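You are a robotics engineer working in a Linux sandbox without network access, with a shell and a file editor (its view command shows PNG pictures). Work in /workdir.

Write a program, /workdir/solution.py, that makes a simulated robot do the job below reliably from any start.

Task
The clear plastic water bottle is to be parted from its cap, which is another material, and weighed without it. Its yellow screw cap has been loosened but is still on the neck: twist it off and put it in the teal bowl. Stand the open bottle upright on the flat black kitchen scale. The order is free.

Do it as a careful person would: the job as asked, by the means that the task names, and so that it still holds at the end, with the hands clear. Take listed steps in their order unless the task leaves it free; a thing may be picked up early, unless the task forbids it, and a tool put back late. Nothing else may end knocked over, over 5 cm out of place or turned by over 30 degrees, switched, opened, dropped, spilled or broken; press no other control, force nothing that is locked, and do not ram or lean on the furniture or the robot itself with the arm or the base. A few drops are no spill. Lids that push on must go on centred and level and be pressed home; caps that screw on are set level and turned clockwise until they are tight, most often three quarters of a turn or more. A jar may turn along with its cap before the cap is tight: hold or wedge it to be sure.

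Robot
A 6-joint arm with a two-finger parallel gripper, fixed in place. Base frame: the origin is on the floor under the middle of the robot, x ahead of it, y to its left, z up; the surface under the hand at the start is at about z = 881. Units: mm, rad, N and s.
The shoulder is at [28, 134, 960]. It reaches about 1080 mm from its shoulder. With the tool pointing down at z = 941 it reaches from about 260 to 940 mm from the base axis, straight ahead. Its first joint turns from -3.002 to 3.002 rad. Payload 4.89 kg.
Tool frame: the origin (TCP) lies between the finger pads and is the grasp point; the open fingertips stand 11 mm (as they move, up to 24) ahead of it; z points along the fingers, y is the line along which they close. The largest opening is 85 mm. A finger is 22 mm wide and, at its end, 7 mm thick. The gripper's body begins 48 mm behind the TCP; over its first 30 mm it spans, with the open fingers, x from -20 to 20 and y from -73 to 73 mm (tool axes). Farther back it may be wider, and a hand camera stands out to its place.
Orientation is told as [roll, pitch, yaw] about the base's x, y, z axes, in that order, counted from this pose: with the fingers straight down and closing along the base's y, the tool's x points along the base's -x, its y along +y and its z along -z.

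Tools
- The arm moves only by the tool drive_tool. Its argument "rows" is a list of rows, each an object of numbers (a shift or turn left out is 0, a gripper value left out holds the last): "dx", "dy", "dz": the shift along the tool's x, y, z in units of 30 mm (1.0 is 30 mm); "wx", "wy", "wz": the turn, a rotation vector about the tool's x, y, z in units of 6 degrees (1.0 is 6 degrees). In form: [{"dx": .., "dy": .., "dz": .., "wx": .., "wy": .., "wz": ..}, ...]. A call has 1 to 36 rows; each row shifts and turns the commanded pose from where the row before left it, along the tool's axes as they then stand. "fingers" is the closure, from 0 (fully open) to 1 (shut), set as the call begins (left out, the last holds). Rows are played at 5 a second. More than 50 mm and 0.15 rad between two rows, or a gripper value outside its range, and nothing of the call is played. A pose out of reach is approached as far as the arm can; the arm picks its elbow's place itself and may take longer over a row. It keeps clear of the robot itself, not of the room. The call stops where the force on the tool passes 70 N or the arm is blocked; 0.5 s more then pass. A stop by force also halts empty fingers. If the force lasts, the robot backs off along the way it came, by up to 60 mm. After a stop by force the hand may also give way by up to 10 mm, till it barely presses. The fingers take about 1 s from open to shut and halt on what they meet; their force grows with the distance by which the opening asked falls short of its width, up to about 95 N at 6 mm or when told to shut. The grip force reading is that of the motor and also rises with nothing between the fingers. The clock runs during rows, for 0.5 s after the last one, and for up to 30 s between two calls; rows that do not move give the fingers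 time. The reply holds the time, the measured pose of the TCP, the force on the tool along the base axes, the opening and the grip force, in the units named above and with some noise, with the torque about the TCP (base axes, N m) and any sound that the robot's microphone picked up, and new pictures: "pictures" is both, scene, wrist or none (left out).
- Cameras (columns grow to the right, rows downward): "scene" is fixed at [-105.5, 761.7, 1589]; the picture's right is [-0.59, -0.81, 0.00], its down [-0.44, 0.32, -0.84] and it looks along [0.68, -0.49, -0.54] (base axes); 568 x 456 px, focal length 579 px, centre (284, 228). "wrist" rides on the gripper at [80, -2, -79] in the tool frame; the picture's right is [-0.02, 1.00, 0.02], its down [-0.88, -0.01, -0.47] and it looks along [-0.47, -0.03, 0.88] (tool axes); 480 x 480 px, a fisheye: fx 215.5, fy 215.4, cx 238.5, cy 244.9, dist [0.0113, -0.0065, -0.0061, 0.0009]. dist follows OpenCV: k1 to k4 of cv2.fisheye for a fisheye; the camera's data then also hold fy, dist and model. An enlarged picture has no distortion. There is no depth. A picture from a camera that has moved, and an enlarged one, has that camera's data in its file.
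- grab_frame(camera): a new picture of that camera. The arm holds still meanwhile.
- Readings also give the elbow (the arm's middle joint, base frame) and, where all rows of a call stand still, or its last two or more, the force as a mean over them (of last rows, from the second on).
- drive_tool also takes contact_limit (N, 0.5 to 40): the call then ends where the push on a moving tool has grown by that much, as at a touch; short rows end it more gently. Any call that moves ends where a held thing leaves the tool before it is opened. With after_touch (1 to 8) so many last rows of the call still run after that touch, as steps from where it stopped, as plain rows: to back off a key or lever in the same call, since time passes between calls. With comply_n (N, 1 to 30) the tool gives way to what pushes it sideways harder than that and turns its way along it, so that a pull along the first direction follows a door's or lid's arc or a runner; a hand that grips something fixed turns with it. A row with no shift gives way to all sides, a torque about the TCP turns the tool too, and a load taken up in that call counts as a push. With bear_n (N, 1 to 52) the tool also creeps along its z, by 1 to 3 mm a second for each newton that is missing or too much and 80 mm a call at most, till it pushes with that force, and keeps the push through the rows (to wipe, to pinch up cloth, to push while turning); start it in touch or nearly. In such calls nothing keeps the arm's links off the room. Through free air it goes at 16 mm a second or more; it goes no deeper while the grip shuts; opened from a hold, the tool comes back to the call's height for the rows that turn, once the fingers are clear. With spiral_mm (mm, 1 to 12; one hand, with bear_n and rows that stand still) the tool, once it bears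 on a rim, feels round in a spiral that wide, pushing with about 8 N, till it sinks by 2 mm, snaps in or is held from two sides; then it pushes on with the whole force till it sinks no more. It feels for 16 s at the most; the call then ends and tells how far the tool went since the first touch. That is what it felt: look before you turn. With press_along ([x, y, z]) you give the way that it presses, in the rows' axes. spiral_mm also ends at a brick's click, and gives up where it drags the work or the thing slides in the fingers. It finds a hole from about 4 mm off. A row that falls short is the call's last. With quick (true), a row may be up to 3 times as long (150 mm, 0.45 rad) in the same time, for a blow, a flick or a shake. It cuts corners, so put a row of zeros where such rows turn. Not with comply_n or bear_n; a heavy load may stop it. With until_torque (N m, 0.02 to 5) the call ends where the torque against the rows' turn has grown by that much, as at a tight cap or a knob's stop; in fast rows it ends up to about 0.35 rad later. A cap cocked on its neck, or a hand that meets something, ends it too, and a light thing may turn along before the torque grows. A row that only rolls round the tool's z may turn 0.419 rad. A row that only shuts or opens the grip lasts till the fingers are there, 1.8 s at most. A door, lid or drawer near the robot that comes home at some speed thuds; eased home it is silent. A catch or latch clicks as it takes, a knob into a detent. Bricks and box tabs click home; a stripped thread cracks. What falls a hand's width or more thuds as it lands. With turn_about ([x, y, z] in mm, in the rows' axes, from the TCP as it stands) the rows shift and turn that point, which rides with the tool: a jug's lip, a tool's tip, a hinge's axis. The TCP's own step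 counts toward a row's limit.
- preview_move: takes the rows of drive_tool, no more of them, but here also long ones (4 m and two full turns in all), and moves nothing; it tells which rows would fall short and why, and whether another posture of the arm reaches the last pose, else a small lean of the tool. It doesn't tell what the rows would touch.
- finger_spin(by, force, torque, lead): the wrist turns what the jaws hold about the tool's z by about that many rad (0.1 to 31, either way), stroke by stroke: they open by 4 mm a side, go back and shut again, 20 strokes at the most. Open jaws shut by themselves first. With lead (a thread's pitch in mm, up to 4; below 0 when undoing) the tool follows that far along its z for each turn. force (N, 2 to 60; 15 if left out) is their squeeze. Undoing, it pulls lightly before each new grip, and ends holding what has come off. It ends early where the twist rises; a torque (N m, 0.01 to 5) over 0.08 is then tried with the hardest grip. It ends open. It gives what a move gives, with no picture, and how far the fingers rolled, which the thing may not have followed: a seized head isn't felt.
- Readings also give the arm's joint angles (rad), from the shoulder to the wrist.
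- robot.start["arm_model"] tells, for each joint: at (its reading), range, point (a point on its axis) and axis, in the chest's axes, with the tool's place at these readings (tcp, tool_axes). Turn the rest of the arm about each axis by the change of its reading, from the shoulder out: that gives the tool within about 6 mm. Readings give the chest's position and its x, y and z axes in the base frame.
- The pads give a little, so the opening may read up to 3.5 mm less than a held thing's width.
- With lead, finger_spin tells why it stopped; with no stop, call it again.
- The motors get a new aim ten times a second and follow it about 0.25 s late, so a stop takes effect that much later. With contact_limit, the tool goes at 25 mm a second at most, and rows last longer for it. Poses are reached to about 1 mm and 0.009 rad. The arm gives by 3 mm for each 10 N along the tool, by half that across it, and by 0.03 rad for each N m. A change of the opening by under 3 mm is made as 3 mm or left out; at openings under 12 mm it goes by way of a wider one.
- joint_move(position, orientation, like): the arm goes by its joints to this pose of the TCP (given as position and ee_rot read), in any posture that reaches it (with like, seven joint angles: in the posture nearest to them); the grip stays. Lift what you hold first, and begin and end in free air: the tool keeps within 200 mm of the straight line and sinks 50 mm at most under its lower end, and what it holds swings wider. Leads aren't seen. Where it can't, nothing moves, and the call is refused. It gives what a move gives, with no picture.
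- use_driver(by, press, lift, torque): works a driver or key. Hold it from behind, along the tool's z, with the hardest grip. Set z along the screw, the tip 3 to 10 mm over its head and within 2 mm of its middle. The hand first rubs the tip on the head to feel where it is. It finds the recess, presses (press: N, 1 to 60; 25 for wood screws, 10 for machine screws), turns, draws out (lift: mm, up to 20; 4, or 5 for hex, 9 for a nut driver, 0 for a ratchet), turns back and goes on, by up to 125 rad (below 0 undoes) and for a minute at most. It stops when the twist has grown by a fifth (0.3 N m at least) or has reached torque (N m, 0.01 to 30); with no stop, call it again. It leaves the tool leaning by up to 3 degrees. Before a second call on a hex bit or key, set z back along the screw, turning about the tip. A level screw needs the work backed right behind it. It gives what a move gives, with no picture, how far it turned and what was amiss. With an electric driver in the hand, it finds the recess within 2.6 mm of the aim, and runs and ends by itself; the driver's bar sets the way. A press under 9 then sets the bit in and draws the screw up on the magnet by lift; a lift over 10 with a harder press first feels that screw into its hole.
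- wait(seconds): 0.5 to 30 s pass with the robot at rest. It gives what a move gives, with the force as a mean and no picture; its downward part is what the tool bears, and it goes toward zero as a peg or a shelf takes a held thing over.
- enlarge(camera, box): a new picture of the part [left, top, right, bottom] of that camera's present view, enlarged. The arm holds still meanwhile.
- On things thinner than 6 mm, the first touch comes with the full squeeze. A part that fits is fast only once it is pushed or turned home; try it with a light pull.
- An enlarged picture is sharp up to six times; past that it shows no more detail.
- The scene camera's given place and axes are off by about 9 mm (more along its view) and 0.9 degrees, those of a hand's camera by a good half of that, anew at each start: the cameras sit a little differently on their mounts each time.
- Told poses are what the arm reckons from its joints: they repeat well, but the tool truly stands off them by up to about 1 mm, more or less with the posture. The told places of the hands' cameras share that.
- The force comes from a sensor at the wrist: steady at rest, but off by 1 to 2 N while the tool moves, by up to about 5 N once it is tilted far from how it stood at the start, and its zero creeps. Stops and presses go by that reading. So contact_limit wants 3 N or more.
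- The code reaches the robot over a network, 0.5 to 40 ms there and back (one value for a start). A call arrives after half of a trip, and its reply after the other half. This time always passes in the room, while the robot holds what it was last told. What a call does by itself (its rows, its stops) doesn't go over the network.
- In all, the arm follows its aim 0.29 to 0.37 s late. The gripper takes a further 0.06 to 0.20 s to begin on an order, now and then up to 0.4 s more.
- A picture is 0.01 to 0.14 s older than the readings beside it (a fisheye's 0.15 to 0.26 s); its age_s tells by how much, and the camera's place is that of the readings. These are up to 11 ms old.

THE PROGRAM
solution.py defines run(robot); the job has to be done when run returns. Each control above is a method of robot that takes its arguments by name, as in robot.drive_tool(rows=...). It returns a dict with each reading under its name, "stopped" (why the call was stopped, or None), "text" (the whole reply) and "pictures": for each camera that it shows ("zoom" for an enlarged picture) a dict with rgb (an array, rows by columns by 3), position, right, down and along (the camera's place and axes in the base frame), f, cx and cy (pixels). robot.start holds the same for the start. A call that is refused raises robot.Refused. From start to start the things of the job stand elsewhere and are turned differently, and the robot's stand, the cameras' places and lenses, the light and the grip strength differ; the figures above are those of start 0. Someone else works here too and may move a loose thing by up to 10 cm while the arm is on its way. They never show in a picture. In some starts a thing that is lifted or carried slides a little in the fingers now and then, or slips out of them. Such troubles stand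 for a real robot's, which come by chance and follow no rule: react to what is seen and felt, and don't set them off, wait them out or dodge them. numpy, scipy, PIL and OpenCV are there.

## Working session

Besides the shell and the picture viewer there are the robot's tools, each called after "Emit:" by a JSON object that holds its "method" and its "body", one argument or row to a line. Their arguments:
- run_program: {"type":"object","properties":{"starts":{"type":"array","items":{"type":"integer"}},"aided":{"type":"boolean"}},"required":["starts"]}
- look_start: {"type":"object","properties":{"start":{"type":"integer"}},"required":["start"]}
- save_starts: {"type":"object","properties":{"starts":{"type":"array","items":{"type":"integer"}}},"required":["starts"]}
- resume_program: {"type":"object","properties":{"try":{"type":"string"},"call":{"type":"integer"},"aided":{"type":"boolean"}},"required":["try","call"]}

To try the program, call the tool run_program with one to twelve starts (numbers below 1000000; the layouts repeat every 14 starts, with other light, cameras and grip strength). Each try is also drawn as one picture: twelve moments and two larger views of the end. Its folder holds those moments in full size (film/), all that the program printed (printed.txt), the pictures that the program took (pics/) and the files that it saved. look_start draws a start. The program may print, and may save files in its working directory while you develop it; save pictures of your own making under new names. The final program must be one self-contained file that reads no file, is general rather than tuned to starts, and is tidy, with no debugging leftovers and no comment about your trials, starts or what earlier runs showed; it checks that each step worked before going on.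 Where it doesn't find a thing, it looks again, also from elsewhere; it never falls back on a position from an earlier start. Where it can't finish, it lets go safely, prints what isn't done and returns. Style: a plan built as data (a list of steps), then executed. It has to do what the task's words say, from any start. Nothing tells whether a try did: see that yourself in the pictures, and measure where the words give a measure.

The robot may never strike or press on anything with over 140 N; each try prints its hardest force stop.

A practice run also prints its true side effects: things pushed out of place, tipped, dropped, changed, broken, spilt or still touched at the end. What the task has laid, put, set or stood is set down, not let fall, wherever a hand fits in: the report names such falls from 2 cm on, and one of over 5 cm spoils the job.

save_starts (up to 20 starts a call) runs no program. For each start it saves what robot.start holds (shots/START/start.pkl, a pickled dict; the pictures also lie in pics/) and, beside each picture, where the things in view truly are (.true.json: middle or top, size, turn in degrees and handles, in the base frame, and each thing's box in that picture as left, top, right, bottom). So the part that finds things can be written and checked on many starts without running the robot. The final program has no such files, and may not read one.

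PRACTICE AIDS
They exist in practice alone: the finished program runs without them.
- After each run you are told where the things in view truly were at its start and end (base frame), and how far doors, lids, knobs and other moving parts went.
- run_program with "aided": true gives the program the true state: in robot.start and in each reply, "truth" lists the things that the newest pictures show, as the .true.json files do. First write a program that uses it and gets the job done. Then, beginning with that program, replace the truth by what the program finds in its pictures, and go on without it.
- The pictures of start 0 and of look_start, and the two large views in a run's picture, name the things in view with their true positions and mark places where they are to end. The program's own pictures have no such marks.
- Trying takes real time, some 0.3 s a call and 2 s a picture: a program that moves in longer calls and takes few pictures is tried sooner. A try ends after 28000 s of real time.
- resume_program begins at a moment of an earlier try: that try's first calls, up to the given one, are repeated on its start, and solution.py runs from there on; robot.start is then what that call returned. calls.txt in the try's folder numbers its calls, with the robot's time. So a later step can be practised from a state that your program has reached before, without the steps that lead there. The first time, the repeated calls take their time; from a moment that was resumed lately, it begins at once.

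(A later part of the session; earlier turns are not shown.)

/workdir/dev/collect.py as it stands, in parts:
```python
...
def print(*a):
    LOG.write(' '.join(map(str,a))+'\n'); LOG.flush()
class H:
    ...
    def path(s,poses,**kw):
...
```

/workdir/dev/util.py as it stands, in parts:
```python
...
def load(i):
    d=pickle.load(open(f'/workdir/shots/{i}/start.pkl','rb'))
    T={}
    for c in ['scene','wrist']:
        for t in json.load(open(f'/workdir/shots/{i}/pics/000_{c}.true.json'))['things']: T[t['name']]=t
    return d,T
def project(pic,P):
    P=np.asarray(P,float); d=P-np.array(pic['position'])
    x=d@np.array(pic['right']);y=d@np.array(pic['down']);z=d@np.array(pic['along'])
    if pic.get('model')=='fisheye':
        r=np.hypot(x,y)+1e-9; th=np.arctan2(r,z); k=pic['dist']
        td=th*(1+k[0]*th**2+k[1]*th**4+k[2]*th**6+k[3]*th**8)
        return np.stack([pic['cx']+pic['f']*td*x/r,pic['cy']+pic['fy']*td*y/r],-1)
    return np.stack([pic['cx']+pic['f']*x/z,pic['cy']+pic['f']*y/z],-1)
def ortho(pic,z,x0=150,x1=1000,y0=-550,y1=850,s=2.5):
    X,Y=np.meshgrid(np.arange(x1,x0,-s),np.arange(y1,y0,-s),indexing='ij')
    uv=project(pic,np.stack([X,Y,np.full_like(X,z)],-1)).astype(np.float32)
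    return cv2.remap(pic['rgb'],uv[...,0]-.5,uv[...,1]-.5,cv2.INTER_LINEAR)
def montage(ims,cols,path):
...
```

View /workdir/pics/m_zoom.png

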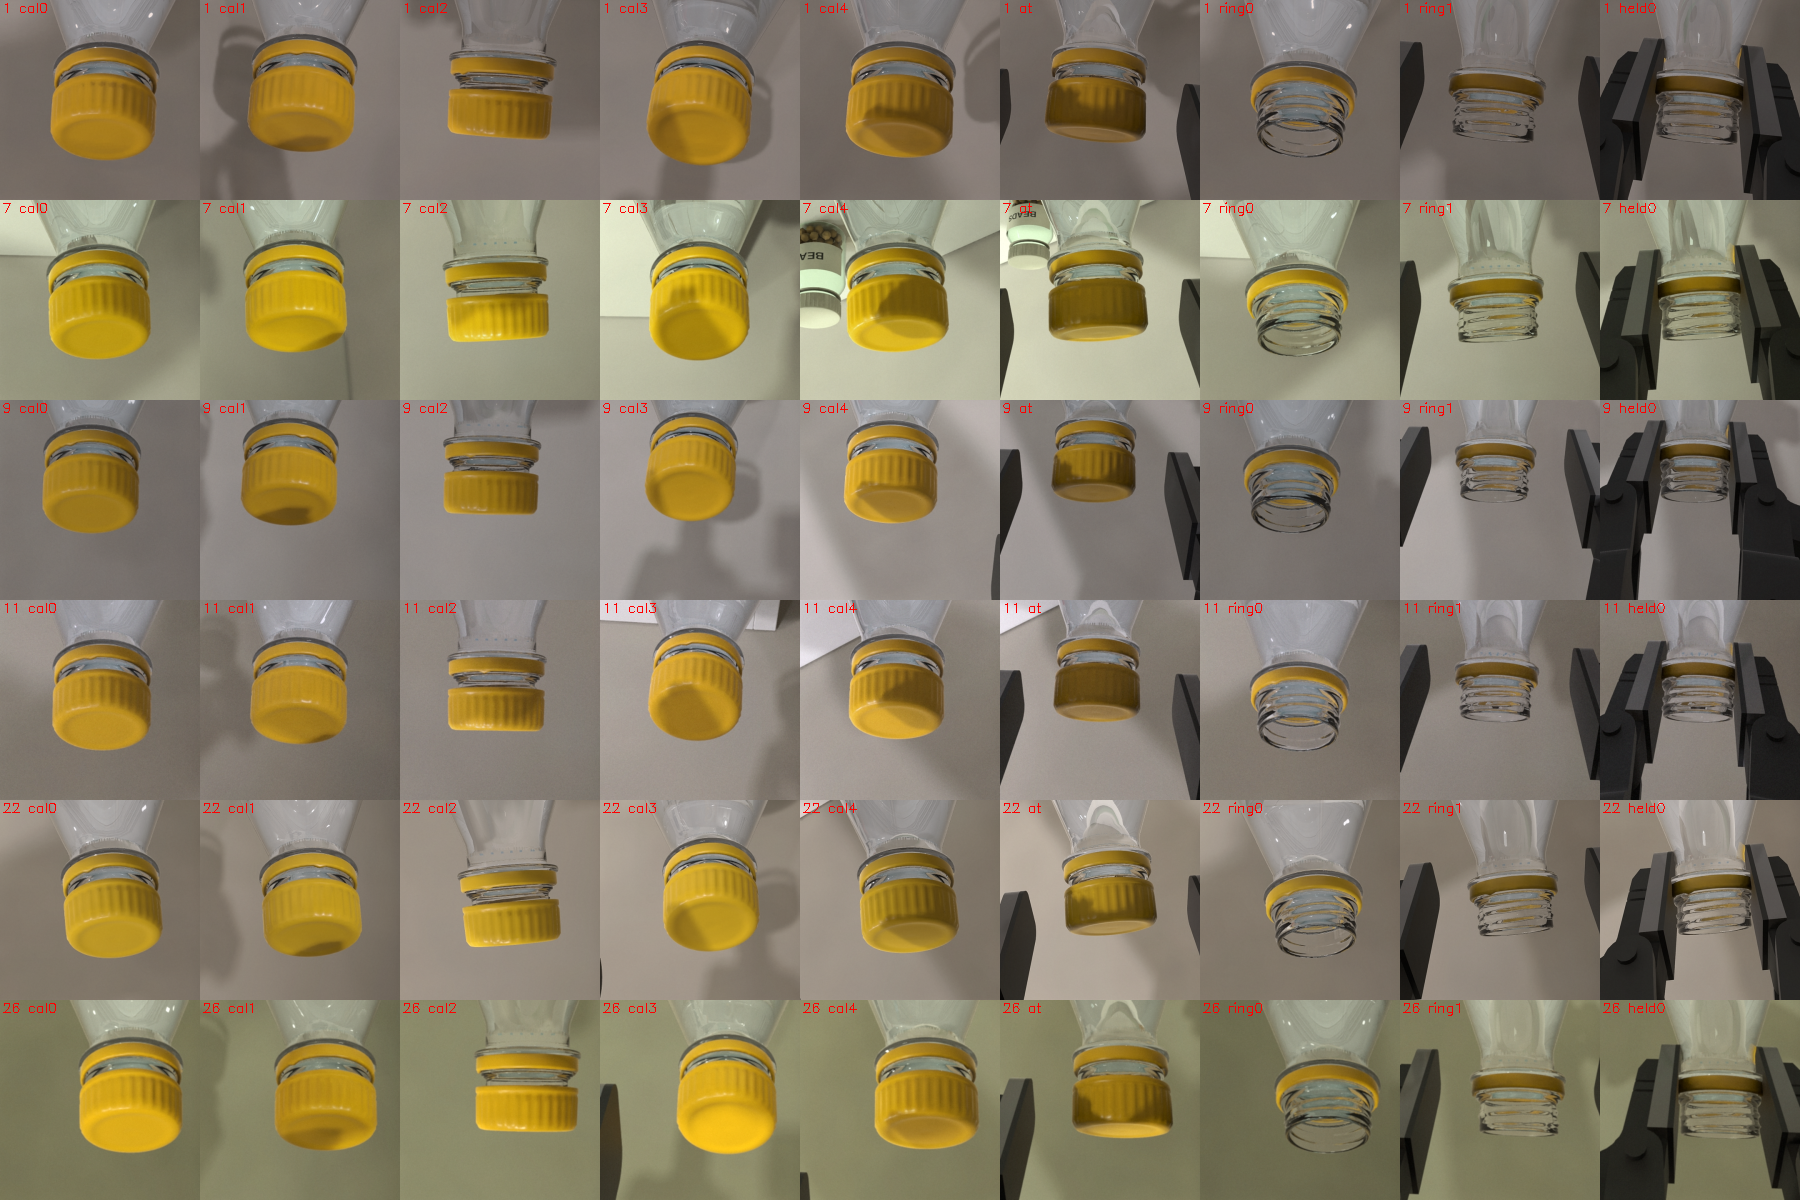

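```bash
cd /workdir; cat > dev/fitshape.py <<'E'
import sys; sys.path.insert(0,'dev')
from util import *
from scipy.spatial.transform import Rotation as Rot
from scipy.optimize import least_squares
R0=np.diag([-1.,1.,-1.])
def yellow(rgb):
    hsv=cv2.cvtColor(cv2.GaussianBlur(rgb,(0,0),1.0).astype(np.float32)/255,cv2.COLOR_RGB2HSV)
    return (hsv[...,0]>22)&(hsv[...,0]<68)&(hsv[...,1]>.6)&(hsv[...,2]>.1)
ANG=np.arange(24)*np.pi/12; DIRS=np.stack([np.cos(ANG),np.sin(ANG)],1)
def outline(rgb):
    m=cv2.morphologyEx(yellow(rgb).astype(np.uint8),cv2.MORPH_OPEN,np.ones((3,3),np.uint8))
    g=cv2.dilate(m,np.ones((41,41),np.uint8))
    n,lab=cv2.connectedComponents(g)
    k=np.argmax(np.bincount(lab[m>0],minlength=n))
    v,u=np.nonzero((lab==k)&(m>0))
    return (np.stack([u,v],1)+.5)@DIRS.T
TH=np.linspace(0,2*np.pi,72,endpoint=False)
def pts(circles):
    return np.concatenate([np.stack([r*np.cos(TH),r*np.sin(TH),z+0*TH],1) for r,z in circles])
def corrected(pic,Rt,m):
    q=dict(pic); Q=Rt@Rot.from_rotvec(m[3:6]).as_matrix()@Rt.T
    q['position']=np.array(pic['position'])+Rt@m[:3]
    for k in('right','down','along'): q[k]=Q@np.array(pic[k])
    return q
runs={}
for s in [1,7,9,10,11,20,22,26]:
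    D=pickle.load(open(f'runs/011_start{s}/data.pkl','rb'))
    V=[d for d in D if d['tag'] in('cal0','cal1','cal2','cal3','cal4','at')]
    for d in V:
        d['h']=outline(d['zoom']['rgb']).max(0)+.5; d['Rt']=Rot.from_euler('xyz',d['rot']).as_matrix()@R0
    runs[s]=V
if __name__=='__main__':
    print({k:v for k,v in runs[1][0]['zoom'].items() if k!='rgb'})
    def circles(sh): return [(sh[0],6.5),(16,sh[1]),(16,sh[2]),(sh[3],sh[4]),(sh[3],sh[5])]
    def res(x,V,sh):
        out=[]
        P=pts(circles(sh))
        for d in V:
            q=corrected(d['zoom'],d['Rt'],np.r_[x[3:6],x[6:9]/100]); 
            h=(project(q,P+x[:3])@DIRS.T).max(0)
            out.append((h-d['h'])*np.linalg.norm(x[:3]-q['position'])/q['f'])
        return np.r_[np.concatenate(out)/.3,x[3:6]/4,x[6:9]/.7]
    keys=list(runs)
    x0=np.r_[14.5,5,-6.5,15.5,-11.5,-15.5,np.concatenate([np.r_[runs[s][0]['T']['lid']['centre'],np.zeros(6)] for s in keys])]
    f=lambda x:np.concatenate([res(x[6+9*i:15+9*i],runs[s],x[:6]) for i,s in enumerate(keys)]+[(x[:6]-x0[:6])/3])
    r=least_squares(f,x0,loss='soft_l1',max_nfev=30)
    print(np.round(r.x[:6],2))
    for i,s in enumerate(keys):
        x=r.x[6+9*i:15+9*i]; e=res(x,runs[s],r.x[:6])[:-6].reshape(-1,24)*.3
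        print(s,np.round(x[:3]-runs[s][0]['T']['lid']['centre'],1),np.round(x[3:],2),np.round(np.sqrt((e**2).mean(1)),2))
E
time python3 dev/fitshape.py
```

```text
{'position': array([ 475.4,  475.1, 1198.9]), 'right': array([-0.1411,  0.9861, -0.0878]), 'down': array([0.4234, 0.1403, 0.895 ]), 'along': array([ 0.8949,  0.0891, -0.4373]), 'f': 1658.0, 'cx': 117.8, 'cy': 362.3, 'age_s': 0.203}
[ 14.58   2.84  -5.16  15.39 -11.5  -15.54]
1 [ 0.3 -3.1 -1.4] [-5.34 -0.64  8.15  1.47  1.66  0.59] [0.31 0.18 0.5  0.17 0.38 0.45]
7 [ 0.8 -1.5 -0.6] [-3.65  1.94  5.28  1.05  0.96  0.25] [0.22 0.31 0.32 0.15 0.27 0.46]
9 [ 0.7 -1.5  0.7] [ -5.06   3.83 -12.13   1.23   1.09  -1.42] [0.37 0.2  0.29 0.18 0.42 0.65]
10 [1.3 0.3 0.1] [ 3.45 -1.51 -0.64  0.97  0.29 -0.48] [0.12 0.26 0.28 0.16 0.36 0.51]
11 [-0.1 -0.9 -2.1] [ 2.52  1.2  -6.03  1.69  0.29 -2.59] [0.31 0.21 0.43 0.22 0.42 0.72]
20 [ 1.3 -1.6  0.9] [-4.35  0.82 -3.74  2.04  1.46  0.68] [0.26 0.16 0.23 0.18 0.38 0.48]
22 [-0.4 -0.2 -1.5] [ 4.38 -1.43  0.35  1.04 -0.71 -0.77] [0.22 0.17 0.34 0.2  0.31 0.56]
26 [ 0.5  0.9 -0.7] [-1.12 -5.42  5.52  1.06 -1.12  0.68] [0.3  0.22 0.89 0.22 0.16 0.37]
real	0m4.036s
user	0m5.787s
sys	0m0.224s
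```

```bash
cd /workdir; cat > dev/t1.py <<'E'
from fitshape import *
ims=[]
for s,k in [(26,2),(26,5),(9,5),(11,2),(1,0),(22,3)]:
    d=runs[s][k]; im=d['zoom']['rgb'].copy()
    m=yellow(im).astype(np.uint8)
    c,_=cv2.findContours(m,cv2.RETR_LIST,cv2.CHAIN_APPROX_NONE)
    cv2.drawContours(im,c,-1,(255,0,0),1); ims.append(im)
montage(ims,3,'pics/t1.png')
for s in runs:
    T=runs[s][0]['T']; print(s,T['lid']['centre'],T['lid']['tilt'],T['water bottle']['centre'],T['water bottle']['foot_top_z'])
E
PYTHONPATH=dev python3 dev/t1.py
```

```text
Traceback (most recent call last):
  File "/workdir/dev/t1.py", line 1, in <module>
    from fitshape import *
  File "/workdir/dev/fitshape.py", line 2, in <module>
    from util import *
  File "/workdir/dev/util.py", line 1, in <module>
    import json,pickle,numpy as np,cv2
ModuleNotFoundError: No module named 'cv2'
```

View /workdir/pics/t1.png

```text
The path /workdir/pics/t1.png does not exist. Please provide a valid path.
```

```bash
cd /workdir; python3 dev/t1.py
```

```text
1 [665.0, 509.0, 1092.0] 0 [665.0, 509.0, 985.0] [879.0, 1092.0]
7 [445.0, 675.0, 1093.0] 0 [445.0, 675.0, 987.0] [880.0, 1093.0]
9 [712.0, 556.0, 1088.0] 0 [712.0, 556.0, 981.0] [875.0, 1088.0]
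10 [853.0, -93.0, 1098.0] 0 [853.0, -93.0, 992.0] [885.0, 1098.0]
11 [483.0, 614.0, 1097.0] 0 [483.0, 614.0, 990.0] [884.0, 1097.0]
20 [601.0, 558.0, 1084.0] 0 [601.0, 558.0, 978.0] [871.0, 1084.0]
22 [664.0, 602.0, 1090.0] 0 [664.0, 602.0, 984.0] [877.0, 1090.0]
26 [678.0, 437.0, 1097.0] 0 [678.0, 437.0, 990.0] [884.0, 1097.0]
```

View /workdir/pics/t1.png

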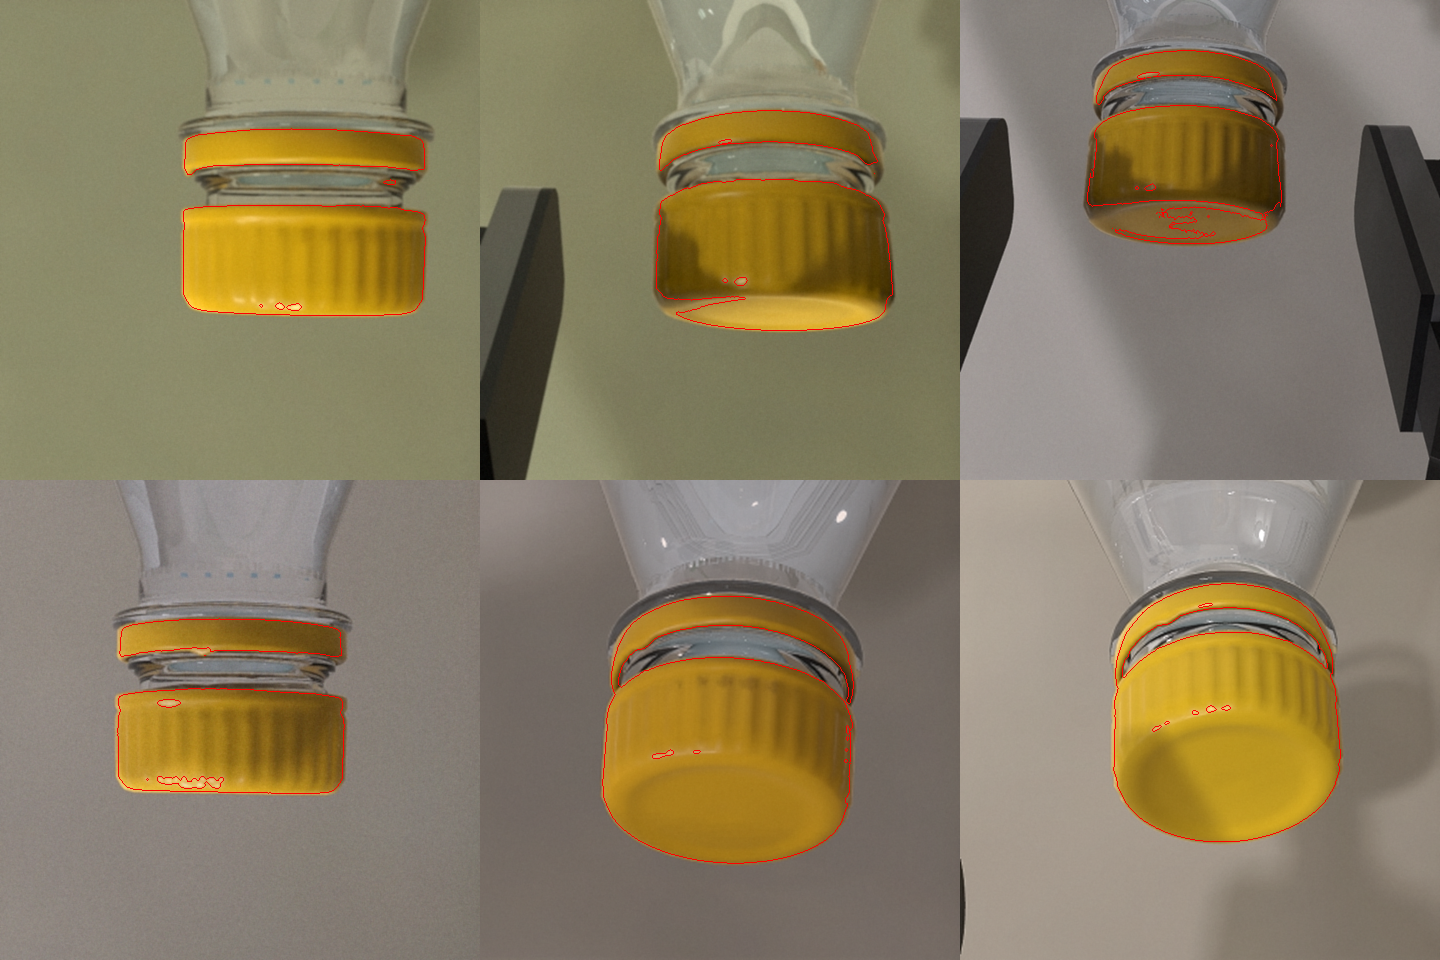

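```bash
cd /workdir; cat > dev/t1.py <<'E'
from fitshape import *
ims=[]
for s,k in [(26,2),(26,5),(9,5),(7,5),(1,5),(22,5),(20,5),(10,5)]:
    d=runs[s][k]; im=d['zoom']['rgb'].copy()
    f=cv2.GaussianBlur(im.astype(np.float32),(0,0),1.0)
    sat=1-(f[...,2]+3)/(np.minimum(f[...,0],f[...,1]*1.25)+3)
    print(s,np.round(np.percentile(sat,[5,25,50,70,90,97]),2))
    ims.append(cv2.applyColorMap(np.clip(sat*255,0,255).astype(np.uint8),cv2.COLORMAP_TURBO)[...,::-1])
montage(ims,4,'pics/t1.png')
E
python3 dev/t1.py
```

```text
26 [0.18 0.23 0.24 0.25 0.85 0.89]
26 [0.14 0.25 0.26 0.27 0.82 0.87]
9 [0.04 0.06 0.08 0.09 0.59 0.81]
7 [0.08 0.12 0.13 0.16 0.83 0.87]
1 [0.04 0.12 0.13 0.15 0.75 0.8 ]
22 [0.05 0.13 0.14 0.18 0.7  0.8 ]
20 [-0.02  0.04  0.05  0.09  0.75  0.82]
10 [-0.02  0.07  0.08  0.09  0.76  0.88]
```

View /workdir/pics/t1.png

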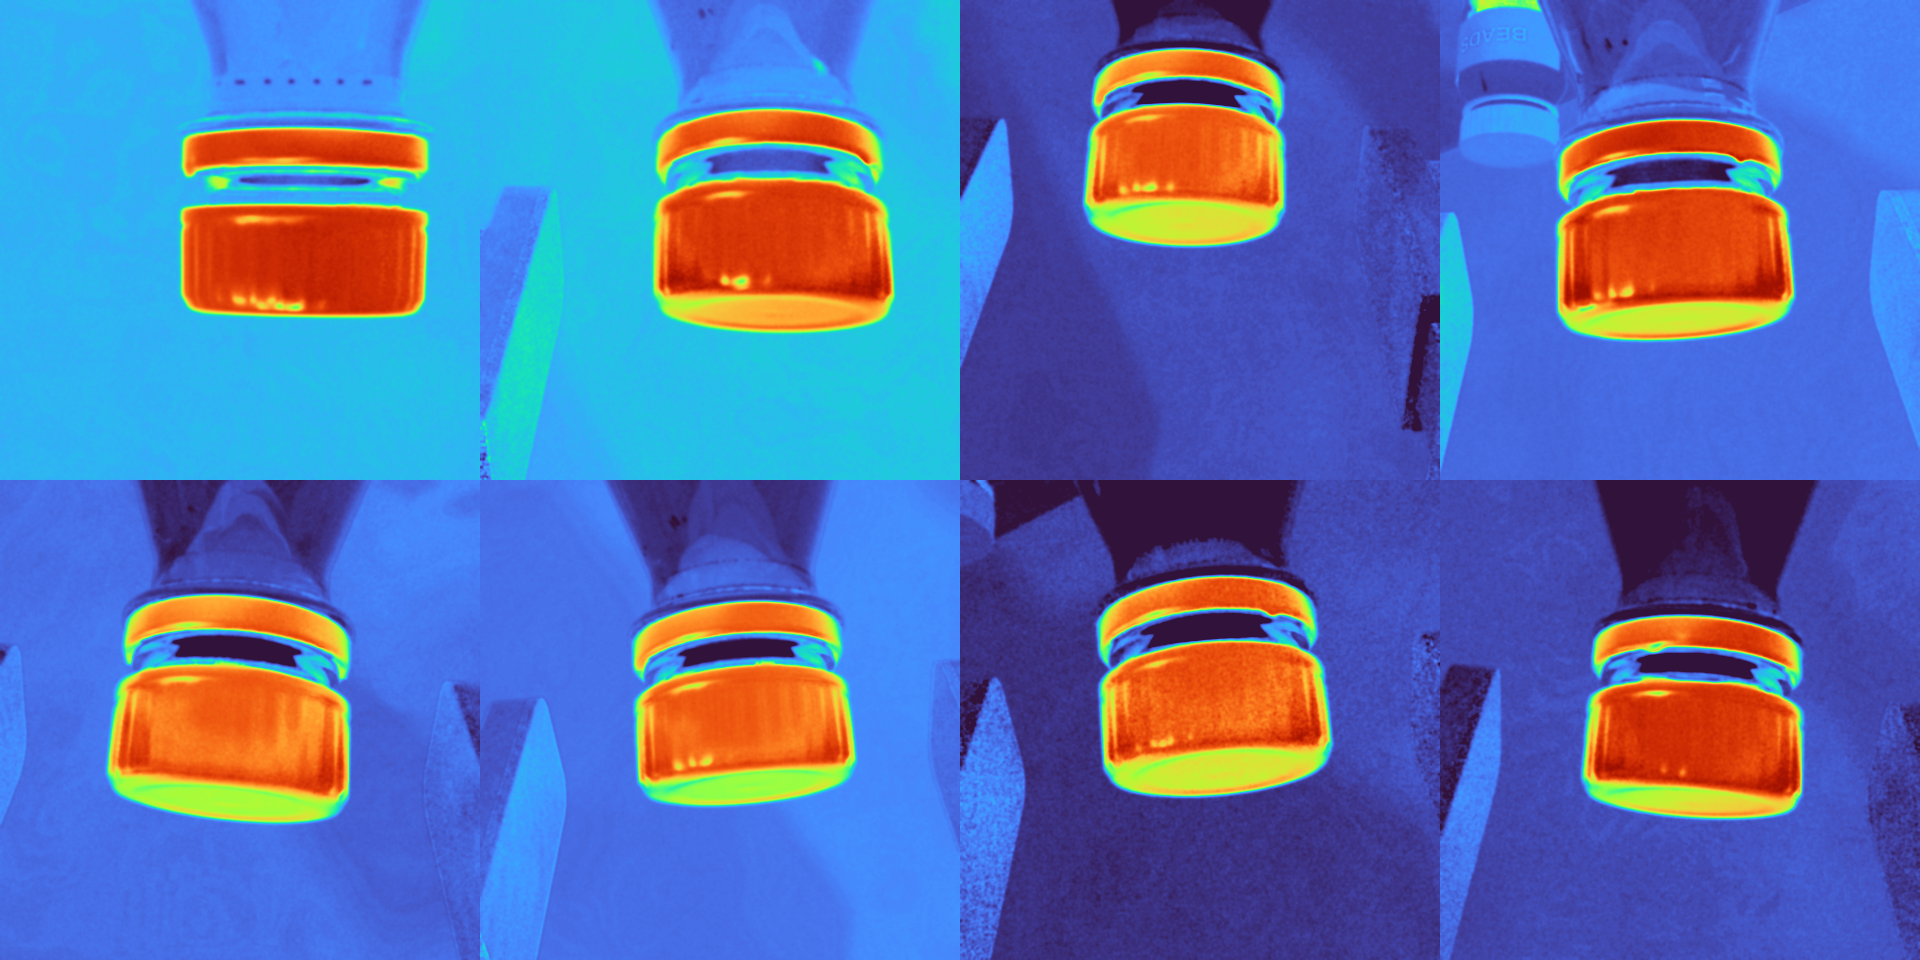

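```bash
cd /workdir; python3 - <<'E'
import re
s=open('dev/fitshape.py').read()
a=s.index('def yellow'); b=s.index('ANG=')
s=s[:a]+'''def yellow(rgb):
    f=cv2.GaussianBlur(rgb.astype(np.float32),(0,0),1.0)+3
    r,g,b=f[...,0],f[...,1],f[...,2]
    y=1-b/np.minimum(r,1.25*g)
    core=((y>.62)&(r>.9*g)&(r<1.75*g)&(g>25)).astype(np.uint8)
    core=cv2.morphologyEx(core,cv2.MORPH_OPEN,np.ones((3,3),np.uint8))
    near=cv2.dilate(core,cv2.getStructuringElement(cv2.MORPH_ELLIPSE,(71,71)))>0
    far=cv2.dilate(near.astype(np.uint8),np.ones((21,21),np.uint8))>0
    bg=np.percentile(y[far&~near],60)
    m=((y>bg+.33*(.85-bg))&near&(g>25)).astype(np.uint8)
    n,lab=cv2.connectedComponents(m)
    return np.isin(lab,np.unique(lab[core>0]))&(m>0)
'''+s[b:]
s=s.replace("def circles(sh): return [(sh[0],6.5),(16,sh[1]),(16,sh[2]),(sh[3],sh[4]),(sh[3],sh[5])]","def circles(sh): return [(sh[0],6.5),(sh[6],sh[1]),(sh[6],sh[2]),(sh[3],sh[4]),(sh[3],sh[5])]")
s=s.replace("-15.5,np.concatenate","-15.5,15.8,np.concatenate").replace("x[6+9*i:15+9*i]","x[7+9*i:16+9*i]").replace("x[:6])","x[:7])").replace("x[:6]-x0[:6]","x[:7]-x0[:7]").replace("r.x[:6]","r.x[:7]").replace("x0[:6]","x0[:7]")
open('dev/fitshape.py','w').write(s)
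E
python3 dev/fitshape.py
```

```text
{'position': array([ 475.4,  475.1, 1198.9]), 'right': array([-0.1411,  0.9861, -0.0878]), 'down': array([0.4234, 0.1403, 0.895 ]), 'along': array([ 0.8949,  0.0891, -0.4373]), 'f': 1658.0, 'cx': 117.8, 'cy': 362.3, 'age_s': 0.203}
[ 14.27   4.68  -6.5   15.8  -10.75 -15.73  15.6 ]
1 [ 0.3 -2.7  0.3] [-6.71 -0.34  8.63  1.46  1.56  0.61] [0.41 0.21 0.65 0.19 0.31 0.21]
7 [ 0.8 -1.3  0.2] [-4.24  2.09  5.97  0.98  0.84  0.3 ] [0.35 0.29 0.31 0.12 0.23 0.28]
9 [ 0.8 -1.3  2.3] [ -6.9    3.74 -11.72   1.14   1.26  -1.45] [0.28 0.16 0.28 0.13 0.48 0.4 ]
10 [1.4 0.4 1.4] [ 1.89 -1.01 -0.37  1.12  0.47 -0.44] [0.13 0.22 0.22 0.07 0.24 0.28]
11 [-0.1 -0.7 -0.4] [ 0.75  0.57 -5.47  1.28  0.34 -2.66] [0.35 0.17 0.47 0.13 0.35 0.4 ]
20 [ 1.2 -1.4  2.2] [-5.69  0.71 -3.15  1.86  1.53  0.71] [0.35 0.15 0.21 0.17 0.31 0.27]
22 [-0.4  0.   0.1] [ 2.69 -1.41  0.56  0.93 -0.58 -0.75] [0.16 0.15 0.22 0.13 0.24 0.21]
26 [0.5 1.  0.4] [-1.94 -5.06  5.61  1.17 -1.06  0.76] [0.31 0.16 1.02 0.21 0.11 0.21]
```

```bash
cd /workdir; cat > dev/t1.py <<'E'
from fitshape import *
np.set_printoptions(suppress=True,linewidth=150)
for s in (1,26,9):
  for d in runs[s]:
    z=d['zoom']; Rt=d['Rt']
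    print(s,d['tag'],np.round(Rt.T@(z['position']-np.array(d['p'])),1),np.round(Rt.T@z['along'],4),np.round(Rt.T@z['right'],4),np.round(z['position']-d['pic']['position'],1),z['age_s'],d['pic']['age_s'],z['f'],z['cx'],z['cy'])
E
python3 dev/t1.py; head -30 runs/011_start1/calls.txt | cut -c1-150
```

```text
1 cal0 [ 78.8   0.6 -75.6] [-0.4105 -0.0681  0.9093] [0.0309 0.9956 0.0885] [0.  0.1 0. ] 0.203 0.227 1658.0 117.8 362.3
1 cal1 [ 78.9   0.  -75.3] [-0.4093 -0.0659  0.91  ] [0.0308 0.9958 0.0859] [0. 0. 0.] 0.216 0.206 1303.9 153.6 200.2
1 cal2 [ 78.7   0.3 -75.6] [-0.4096 -0.0684  0.9098] [0.031  0.9956 0.0889] [-0.1  0.   0. ] 0.226 0.216 1270.9 150.5 201.2
1 cal3 [ 79.    0.7 -75.4] [-0.4103 -0.0664  0.9096] [0.0312 0.9958 0.0868] [ 0.1  0.1 -0.1] 0.213 0.203 1431.2 232.6 -129.8
1 cal4 [ 78.8   0.1 -75.7] [-0.4101 -0.0669  0.9096] [0.032  0.9957 0.0877] [0. 0. 0.] 0.223 0.213 1152.7 161.9 142.6
1 at [ 78.9   0.3 -75.7] [-0.4106 -0.0666  0.9094] [0.0322 0.9957 0.0875] [0. 0. 0.] 0.203 0.226 769.6 188.0 0.3
26 cal0 [ 79.7  -2.2 -75.5] [-0.4118 -0.0421  0.9103] [0.0002 0.999  0.0462] [ 0.   0.  -0.2] 0.23 0.21 1664.9 153.6 365.8
26 cal1 [ 79.6  -2.4 -75.9] [-0.4116 -0.0419  0.9104] [-0.0003  0.9989  0.0458] [0. 0. 0.] 0.213 0.226 1291.3 172.2 207.5
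26 cal2 [ 79.7  -2.1 -76.1] [-0.4117 -0.0423  0.9103] [-0.0013  0.9989  0.0458] [0. 0. 0.] 0.23 0.21 1291.3 166.0 207.5
26 cal3 [ 79.5  -2.1 -75.9] [-0.4102 -0.0407  0.911 ] [0.0013 0.999  0.0452] [ 0.   0.2 -0.1] 0.224 0.227 1436.3 236.8 -129.4
26 cal4 [ 79.3  -2.2 -76.1] [-0.41   -0.0417  0.9111] [0.001  0.9989 0.0462] [ 0.  -0.1  0. ] 0.207 0.211 1164.4 177.4 144.8
26 at [ 79.5  -2.1 -76.1] [-0.41   -0.0431  0.911 ] [0.0001 0.9989 0.0474] [0. 0. 0.] 0.223 0.237 805.8 187.3 2.2
9 cal0 [ 82.6   1.6 -77.5] [-0.3693  0.016   0.9292] [ 0.0276  0.9995 -0.0064] [0. 0. 0.] 0.225 0.215 1685.7 273.5 273.0
9 cal1 [ 82.5   1.7 -78.2] [-0.3693  0.0154  0.9291] [ 0.0264  0.9997 -0.006 ] [0.1 0.  0. ] 0.244 0.234 1331.9 273.6 129.6
9 cal2 [ 82.7   2.1 -77.8] [-0.3688  0.0136  0.9294] [ 0.027   0.9997 -0.004 ] [ 0.   0.  -0.1] 0.231 0.244 1299.7 278.6 138.0
9 cal3 [ 82.6   1.9 -77.8] [-0.37    0.0138  0.929 ] [ 0.0266  0.9997 -0.0042] [0. 0. 0.] 0.219 0.242 1361.1 347.2 -189.1
9 cal4 [ 82.3   2.1 -77.8] [-0.3692  0.0136  0.9292] [ 0.0273  0.9997 -0.0037] [0. 0. 0.] 0.216 0.23 1159.4 275.4 73.0
9 at [ 82.4   2.  -77.6] [-0.3691  0.0132  0.9293] [ 0.0274  0.9996 -0.0035] [ 0.   0.  -0.1] 0.235 0.215 774.8 271.7 -41.2
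1 4.4 s drive_tool
2 4.4 s grab_frame
3 4.4 s enlarge
4 6.2 s drive_tool
5 6.2 s grab_frame
6 6.3 s enlarge
7 8.4 s drive_tool
8 8.4 s grab_frame
9 8.4 s enlarge
10 10.6 s drive_tool
11 10.6 s grab_frame
12 10.6 s enlarge
13 12.8 s drive_tool
14 12.8 s grab_frame
15 12.8 s enlarge
16 14.4 s drive_tool
17 14.4 s grab_frame
18 14.4 s enlarge
19 16.3 s drive_tool
20 16.3 s grab_frame
21 21.7 s drive_tool
22 21.7 s grab_frame
23 23.7 s drive_tool
24 23.7 s grab_frame
25 27.3 s drive_tool
26 27.3 s grab_frame
27 27.3 s enlarge
28 28.1 s drive_tool
29 30.3 s drive_tool
30 30.3 s grab_frame
```

```bash
cd /workdir
python3 -c "
import sys; sys.path.insert(0,'dev')
from util import *
ims=[]
for s in [1,9,26]:
    D=pickle.load(open(f'runs/011_start{s}/data.pkl','rb'))
    for d in D:
        if d['tag'] in ('lifted','bowl0','bowl1','bowl3','held2','scale0','scale1','end','final','bowl2'):
            im=cv2.resize(d['pic']['rgb'],(320,320),interpolation=cv2.INTER_AREA).copy()
            cv2.putText(im,f\"{s} {d['tag']}\",(2,12),0,.45,(255,0,0),1); ims.append(im)
montage(ims[:20],5,'pics/m_zoom.png')
"
```

```text
(no output)
```

View /workdir/pics/m_zoom.png

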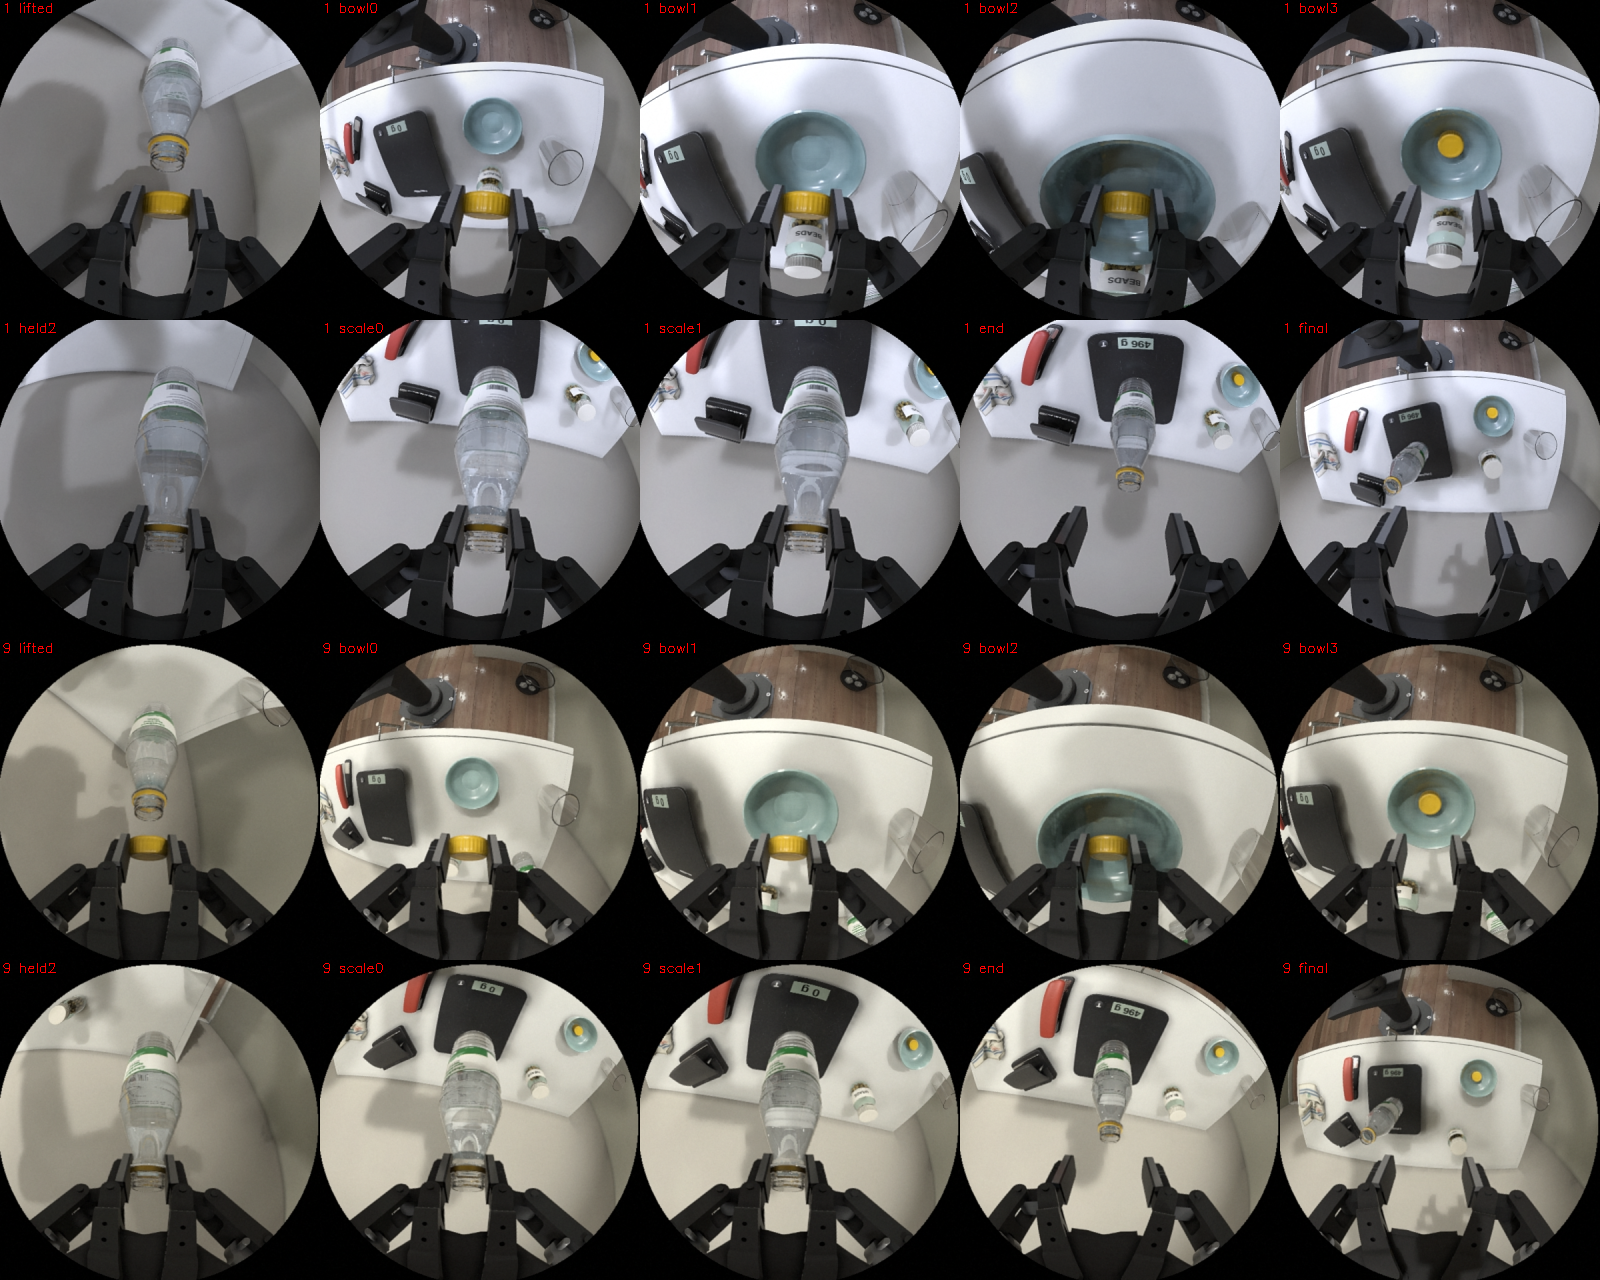

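```bash
cd /workdir; cat > dev/t2.py <<'E'
from util import *
np.set_printoptions(suppress=True,linewidth=170,precision=2)
for i in range(20):
    d,T=load(i); out=[]
    for cam in('wrist','scene'):
        pic=d['pictures'][cam]; b=np.array(T['bead bowl']['centre']); z=T['bead bowl']['foot_top_z'][1]
        o=ortho(pic,z,200,850,-350,700,4).astype(float)+2
        lum=o.mean(2); lo,hi=np.percentile(lum,[80,97]); w=o[(lum>=lo)&(lum<=hi)].mean(0)
        p=ortho(pic,z,b[0]-36,b[0]+36,b[1]-36,b[1]+36,3).astype(float).reshape(-1,3)+2; p/=w
        s=np.array(T['kitchen scale pan']['top']); q=(ortho(pic,s[2],s[0]-45,s[0]+45,s[1]-45,s[1]+45,3).astype(float).reshape(-1,3)+2)/w
        out+=[np.round(w).astype(int),np.percentile(np.log(p[:,1]/p[:,0]),[10,50]),np.median(np.log(p[:,2]/p[:,1])).round(2),np.median(p[:,1]).round(2),'S',np.median(q.mean(1)).round(2),'|']
    print(i,*out)
E
python3 dev/t2.py
```

```text
0 [234 216 218] [0.13 0.17] -0.02 0.67 S 0.22 | [251 251 232] [0.14 0.19] -0.04 0.64 S 0.24 |
1 [227 230 244] [0.12 0.16] 0.03 0.74 S 0.26 | [202 194 202] [0.12 0.16] 0.01 0.8 S 0.21 |
2 [231 227 212] [0.11 0.14] 0.01 0.69 S 0.23 | [234 219 198] [0.13 0.17] -0.0 0.76 S 0.23 |
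3 [228 229 229] [0.14 0.18] 0.01 0.73 S 0.25 | [206 223 206] [0.12 0.16] 0.02 0.69 S 0.25 |
4 [246 246 246] [0.11 0.17] -0.01 0.79 S 0.24 | [234 207 197] [0.11 0.17] 0.01 0.78 S 0.24 |
5 [249 256 253] [0.16 0.21] -0.01 0.81 S 0.25 | [229 212 199] [0.03 0.17] 0.0 0.86 S 0.22 |
6 [246 225 219] [0.12 0.17] -0.01 0.64 S 0.21 | [232 226 200] [0.11 0.18] -0.03 0.58 S 0.21 |
7 [225 241 226] [0.13 0.17] -0.02 0.81 S 0.25 | [244 235 205] [0.09 0.17] -0.02 0.82 S 0.2 |
8 [243 251 235] [0.14 0.18] -0.01 0.78 S 0.21 | [219 239 230] [0.11 0.18] -0.01 0.74 S 0.21 |
9 [211 209 197] [0.1  0.15] 0.01 0.8 S 0.25 | [192 195 202] [0.05 0.18] 0.0 0.81 S 0.22 |
10 [211 223 208] [0.11 0.18] -0.01 0.73 S 0.25 | [222 241 242] [0.15 0.19] 0.0 0.64 S 0.26 |
11 [214 221 222] [0.13 0.17] -0.0 0.71 S 0.2 | [227 215 216] [0.13 0.16] -0.0 0.73 S 0.22 |
12 [218 236 237] [0.15 0.19] -0.01 0.84 S 0.23 | [200 190 205] [0.09 0.17] -0.0 0.85 S 0.19 |
13 [234 240 218] [0.11 0.16] 0.01 0.62 S 0.2 | [182 165 150] [0.12 0.2 ] -0.0 0.62 S 0.21 |
14 [238 231 212] [0.12 0.15] -0.01 0.66 S 0.24 | [246 237 233] [-0.01  0.13] 0.0 0.65 S 0.24 |
15 [203 205 207] [0.13 0.17] -0.01 0.82 S 0.15 | [207 190 174] [0.13 0.19] -0.01 0.76 S 0.18 |
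16 [190 201 216] [0.13 0.16] 0.01 0.78 S 0.25 | [215 202 193] [0.03 0.18] 0.0 0.64 S 0.26 |
17 [245 237 227] [0.15 0.19] 0.01 0.7 S 0.24 | [208 196 202] [0.13 0.2 ] 0.01 0.65 S 0.26 |
18 [193 218 233] [0.12 0.16] 0.02 0.85 S 0.23 | [197 197 197] [0.14 0.19] 0.01 0.81 S 0.23 |
19 [215 209 204] [0.1  0.13] -0.01 0.78 S 0.17 | [251 232 221] [-0.    0.14] 0.0 0.81 S 0.23 |
```

```bash
cd /workdir; grep -hE "STOP|^set|^scale1|^bowl2|^held|^lifted|^grip|^at " runs/011_start{1,9}/log.txt | cut -c1-230; python3 -c "
import inspect,cv2,scipy,numpy,sys; print(cv2.__version__,scipy.__version__,numpy.__version__,sys.version)"
```

```text
at | L 665 509 1092 y148 t0 | B 665 509 985 y148 t0 | z 1102.9 F 0.1 w 56.5 0.0 t 14.4
grip | L 665 508 1092 y148 t0 | B 665 509 986 y148 t0 | z 1104.0 F 1.8 w 31.2 17.9 t 16.3
grip | L 663 508 1092 y-126 t0 | B 664 509 985 y158 t0 | z 1103.3 F -0.7 w 31.5 17.1 t 30.3
lifted | L 663 510 1123 y-41 t0 | B 664 509 985 y158 t0 | z 1134.6 F -1.2 w 31.5 18.6 t 37.7
bowl2 | L 391 364 902 y-91 t35 | B 664 509 985 y158 t0 | z 916.5 F 0.5 w 31.5 17.3 t 46.4
held0 | L 384 363 892 y-90 t0 | B 664 509 986 y158 t0 | z 1086.5 F 0.1 w 27.2 22.7 t 59.2
held1 | L 384 363 892 y-90 t0 | B 664 509 1056 y158 t0 | z 1156.6 F -5.5 w 27.2 22.9 t 64.7
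held2 | L 384 363 892 y-90 t0 | B 664 509 1111 y158 t0 | z 1211.4 F -6.3 w 27.2 22.2 t 66.9
scale1 | L 384 363 892 y-90 t0 | B 505 168 1041 y158 t0 | z 1142.0 F -4.4 w 27.2 22.8 t 75.3
STOP [496.3, 165.8, 1104.3] 7.0 [0.1, -0.6, -3.3] 27.2 stopped in row 22: the force on the tool changed by as much as was asked; the commanded pose now lies on the row's line, as far along as the tool got []
set | L 384 363 892 y-90 t0 | B 506 168 1004 y158 t0 | z 1104.3 F -3.3 w 27.2 22.8 t 80.2
at | L 712 556 1088 y-54 t0 | B 712 556 981 y-54 t0 | z 1099.7 F 0.0 w 56.4 0.1 t 14.8
grip | L 712 556 1088 y-54 t0 | B 712 556 981 y-54 t0 | z 1099.6 F 0.5 w 31.2 24.7 t 17.0
grip | L 711 556 1088 y31 t0 | B 711 556 981 y-48 t0 | z 1100.0 F 0.3 w 31.6 24.0 t 31.0
lifted | L 711 557 1119 y116 t1 | B 710 555 981 y-41 t0 | z 1131.2 F 0.8 w 31.6 24.4 t 38.6
bowl2 | L 476 403 898 y70 t35 | B 710 555 981 y-41 t0 | z 912.8 F 0.4 w 31.6 24.3 t 47.2
held0 | L 473 402 888 y66 t0 | B 710 555 981 y-41 t0 | z 1083.3 F 1.6 w 26.8 62.2 t 60.6
held1 | L 473 402 888 y66 t0 | B 710 555 1052 y-41 t0 | z 1153.8 F -4.3 w 26.8 62.2 t 66.1
held2 | L 473 402 888 y66 t0 | B 710 555 1106 y-41 t0 | z 1208.4 F -5.1 w 26.8 62.6 t 68.3
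scale1 | L 473 402 888 y66 t0 | B 569 159 1034 y-41 t0 | z 1135.8 F -3.1 w 26.8 63.1 t 77.6
STOP [560.2, 156.7, 1101.2] 7.9 [-0.5, -0.2, -2.2] 26.8 stopped in row 21: the force on the tool changed by as much as was asked; the commanded pose now lies on the row's line, as far along as the tool got []
set | L 473 402 888 y66 t0 | B 570 159 999 y-41 t0 | z 1101.2 F -2.2 w 26.8 62.5 t 82.3
4.12.0 1.16.1 2.3.5 3.13.15 (main, Aug  5 2026, 12:25:43) [GCC 15.3.0]
```

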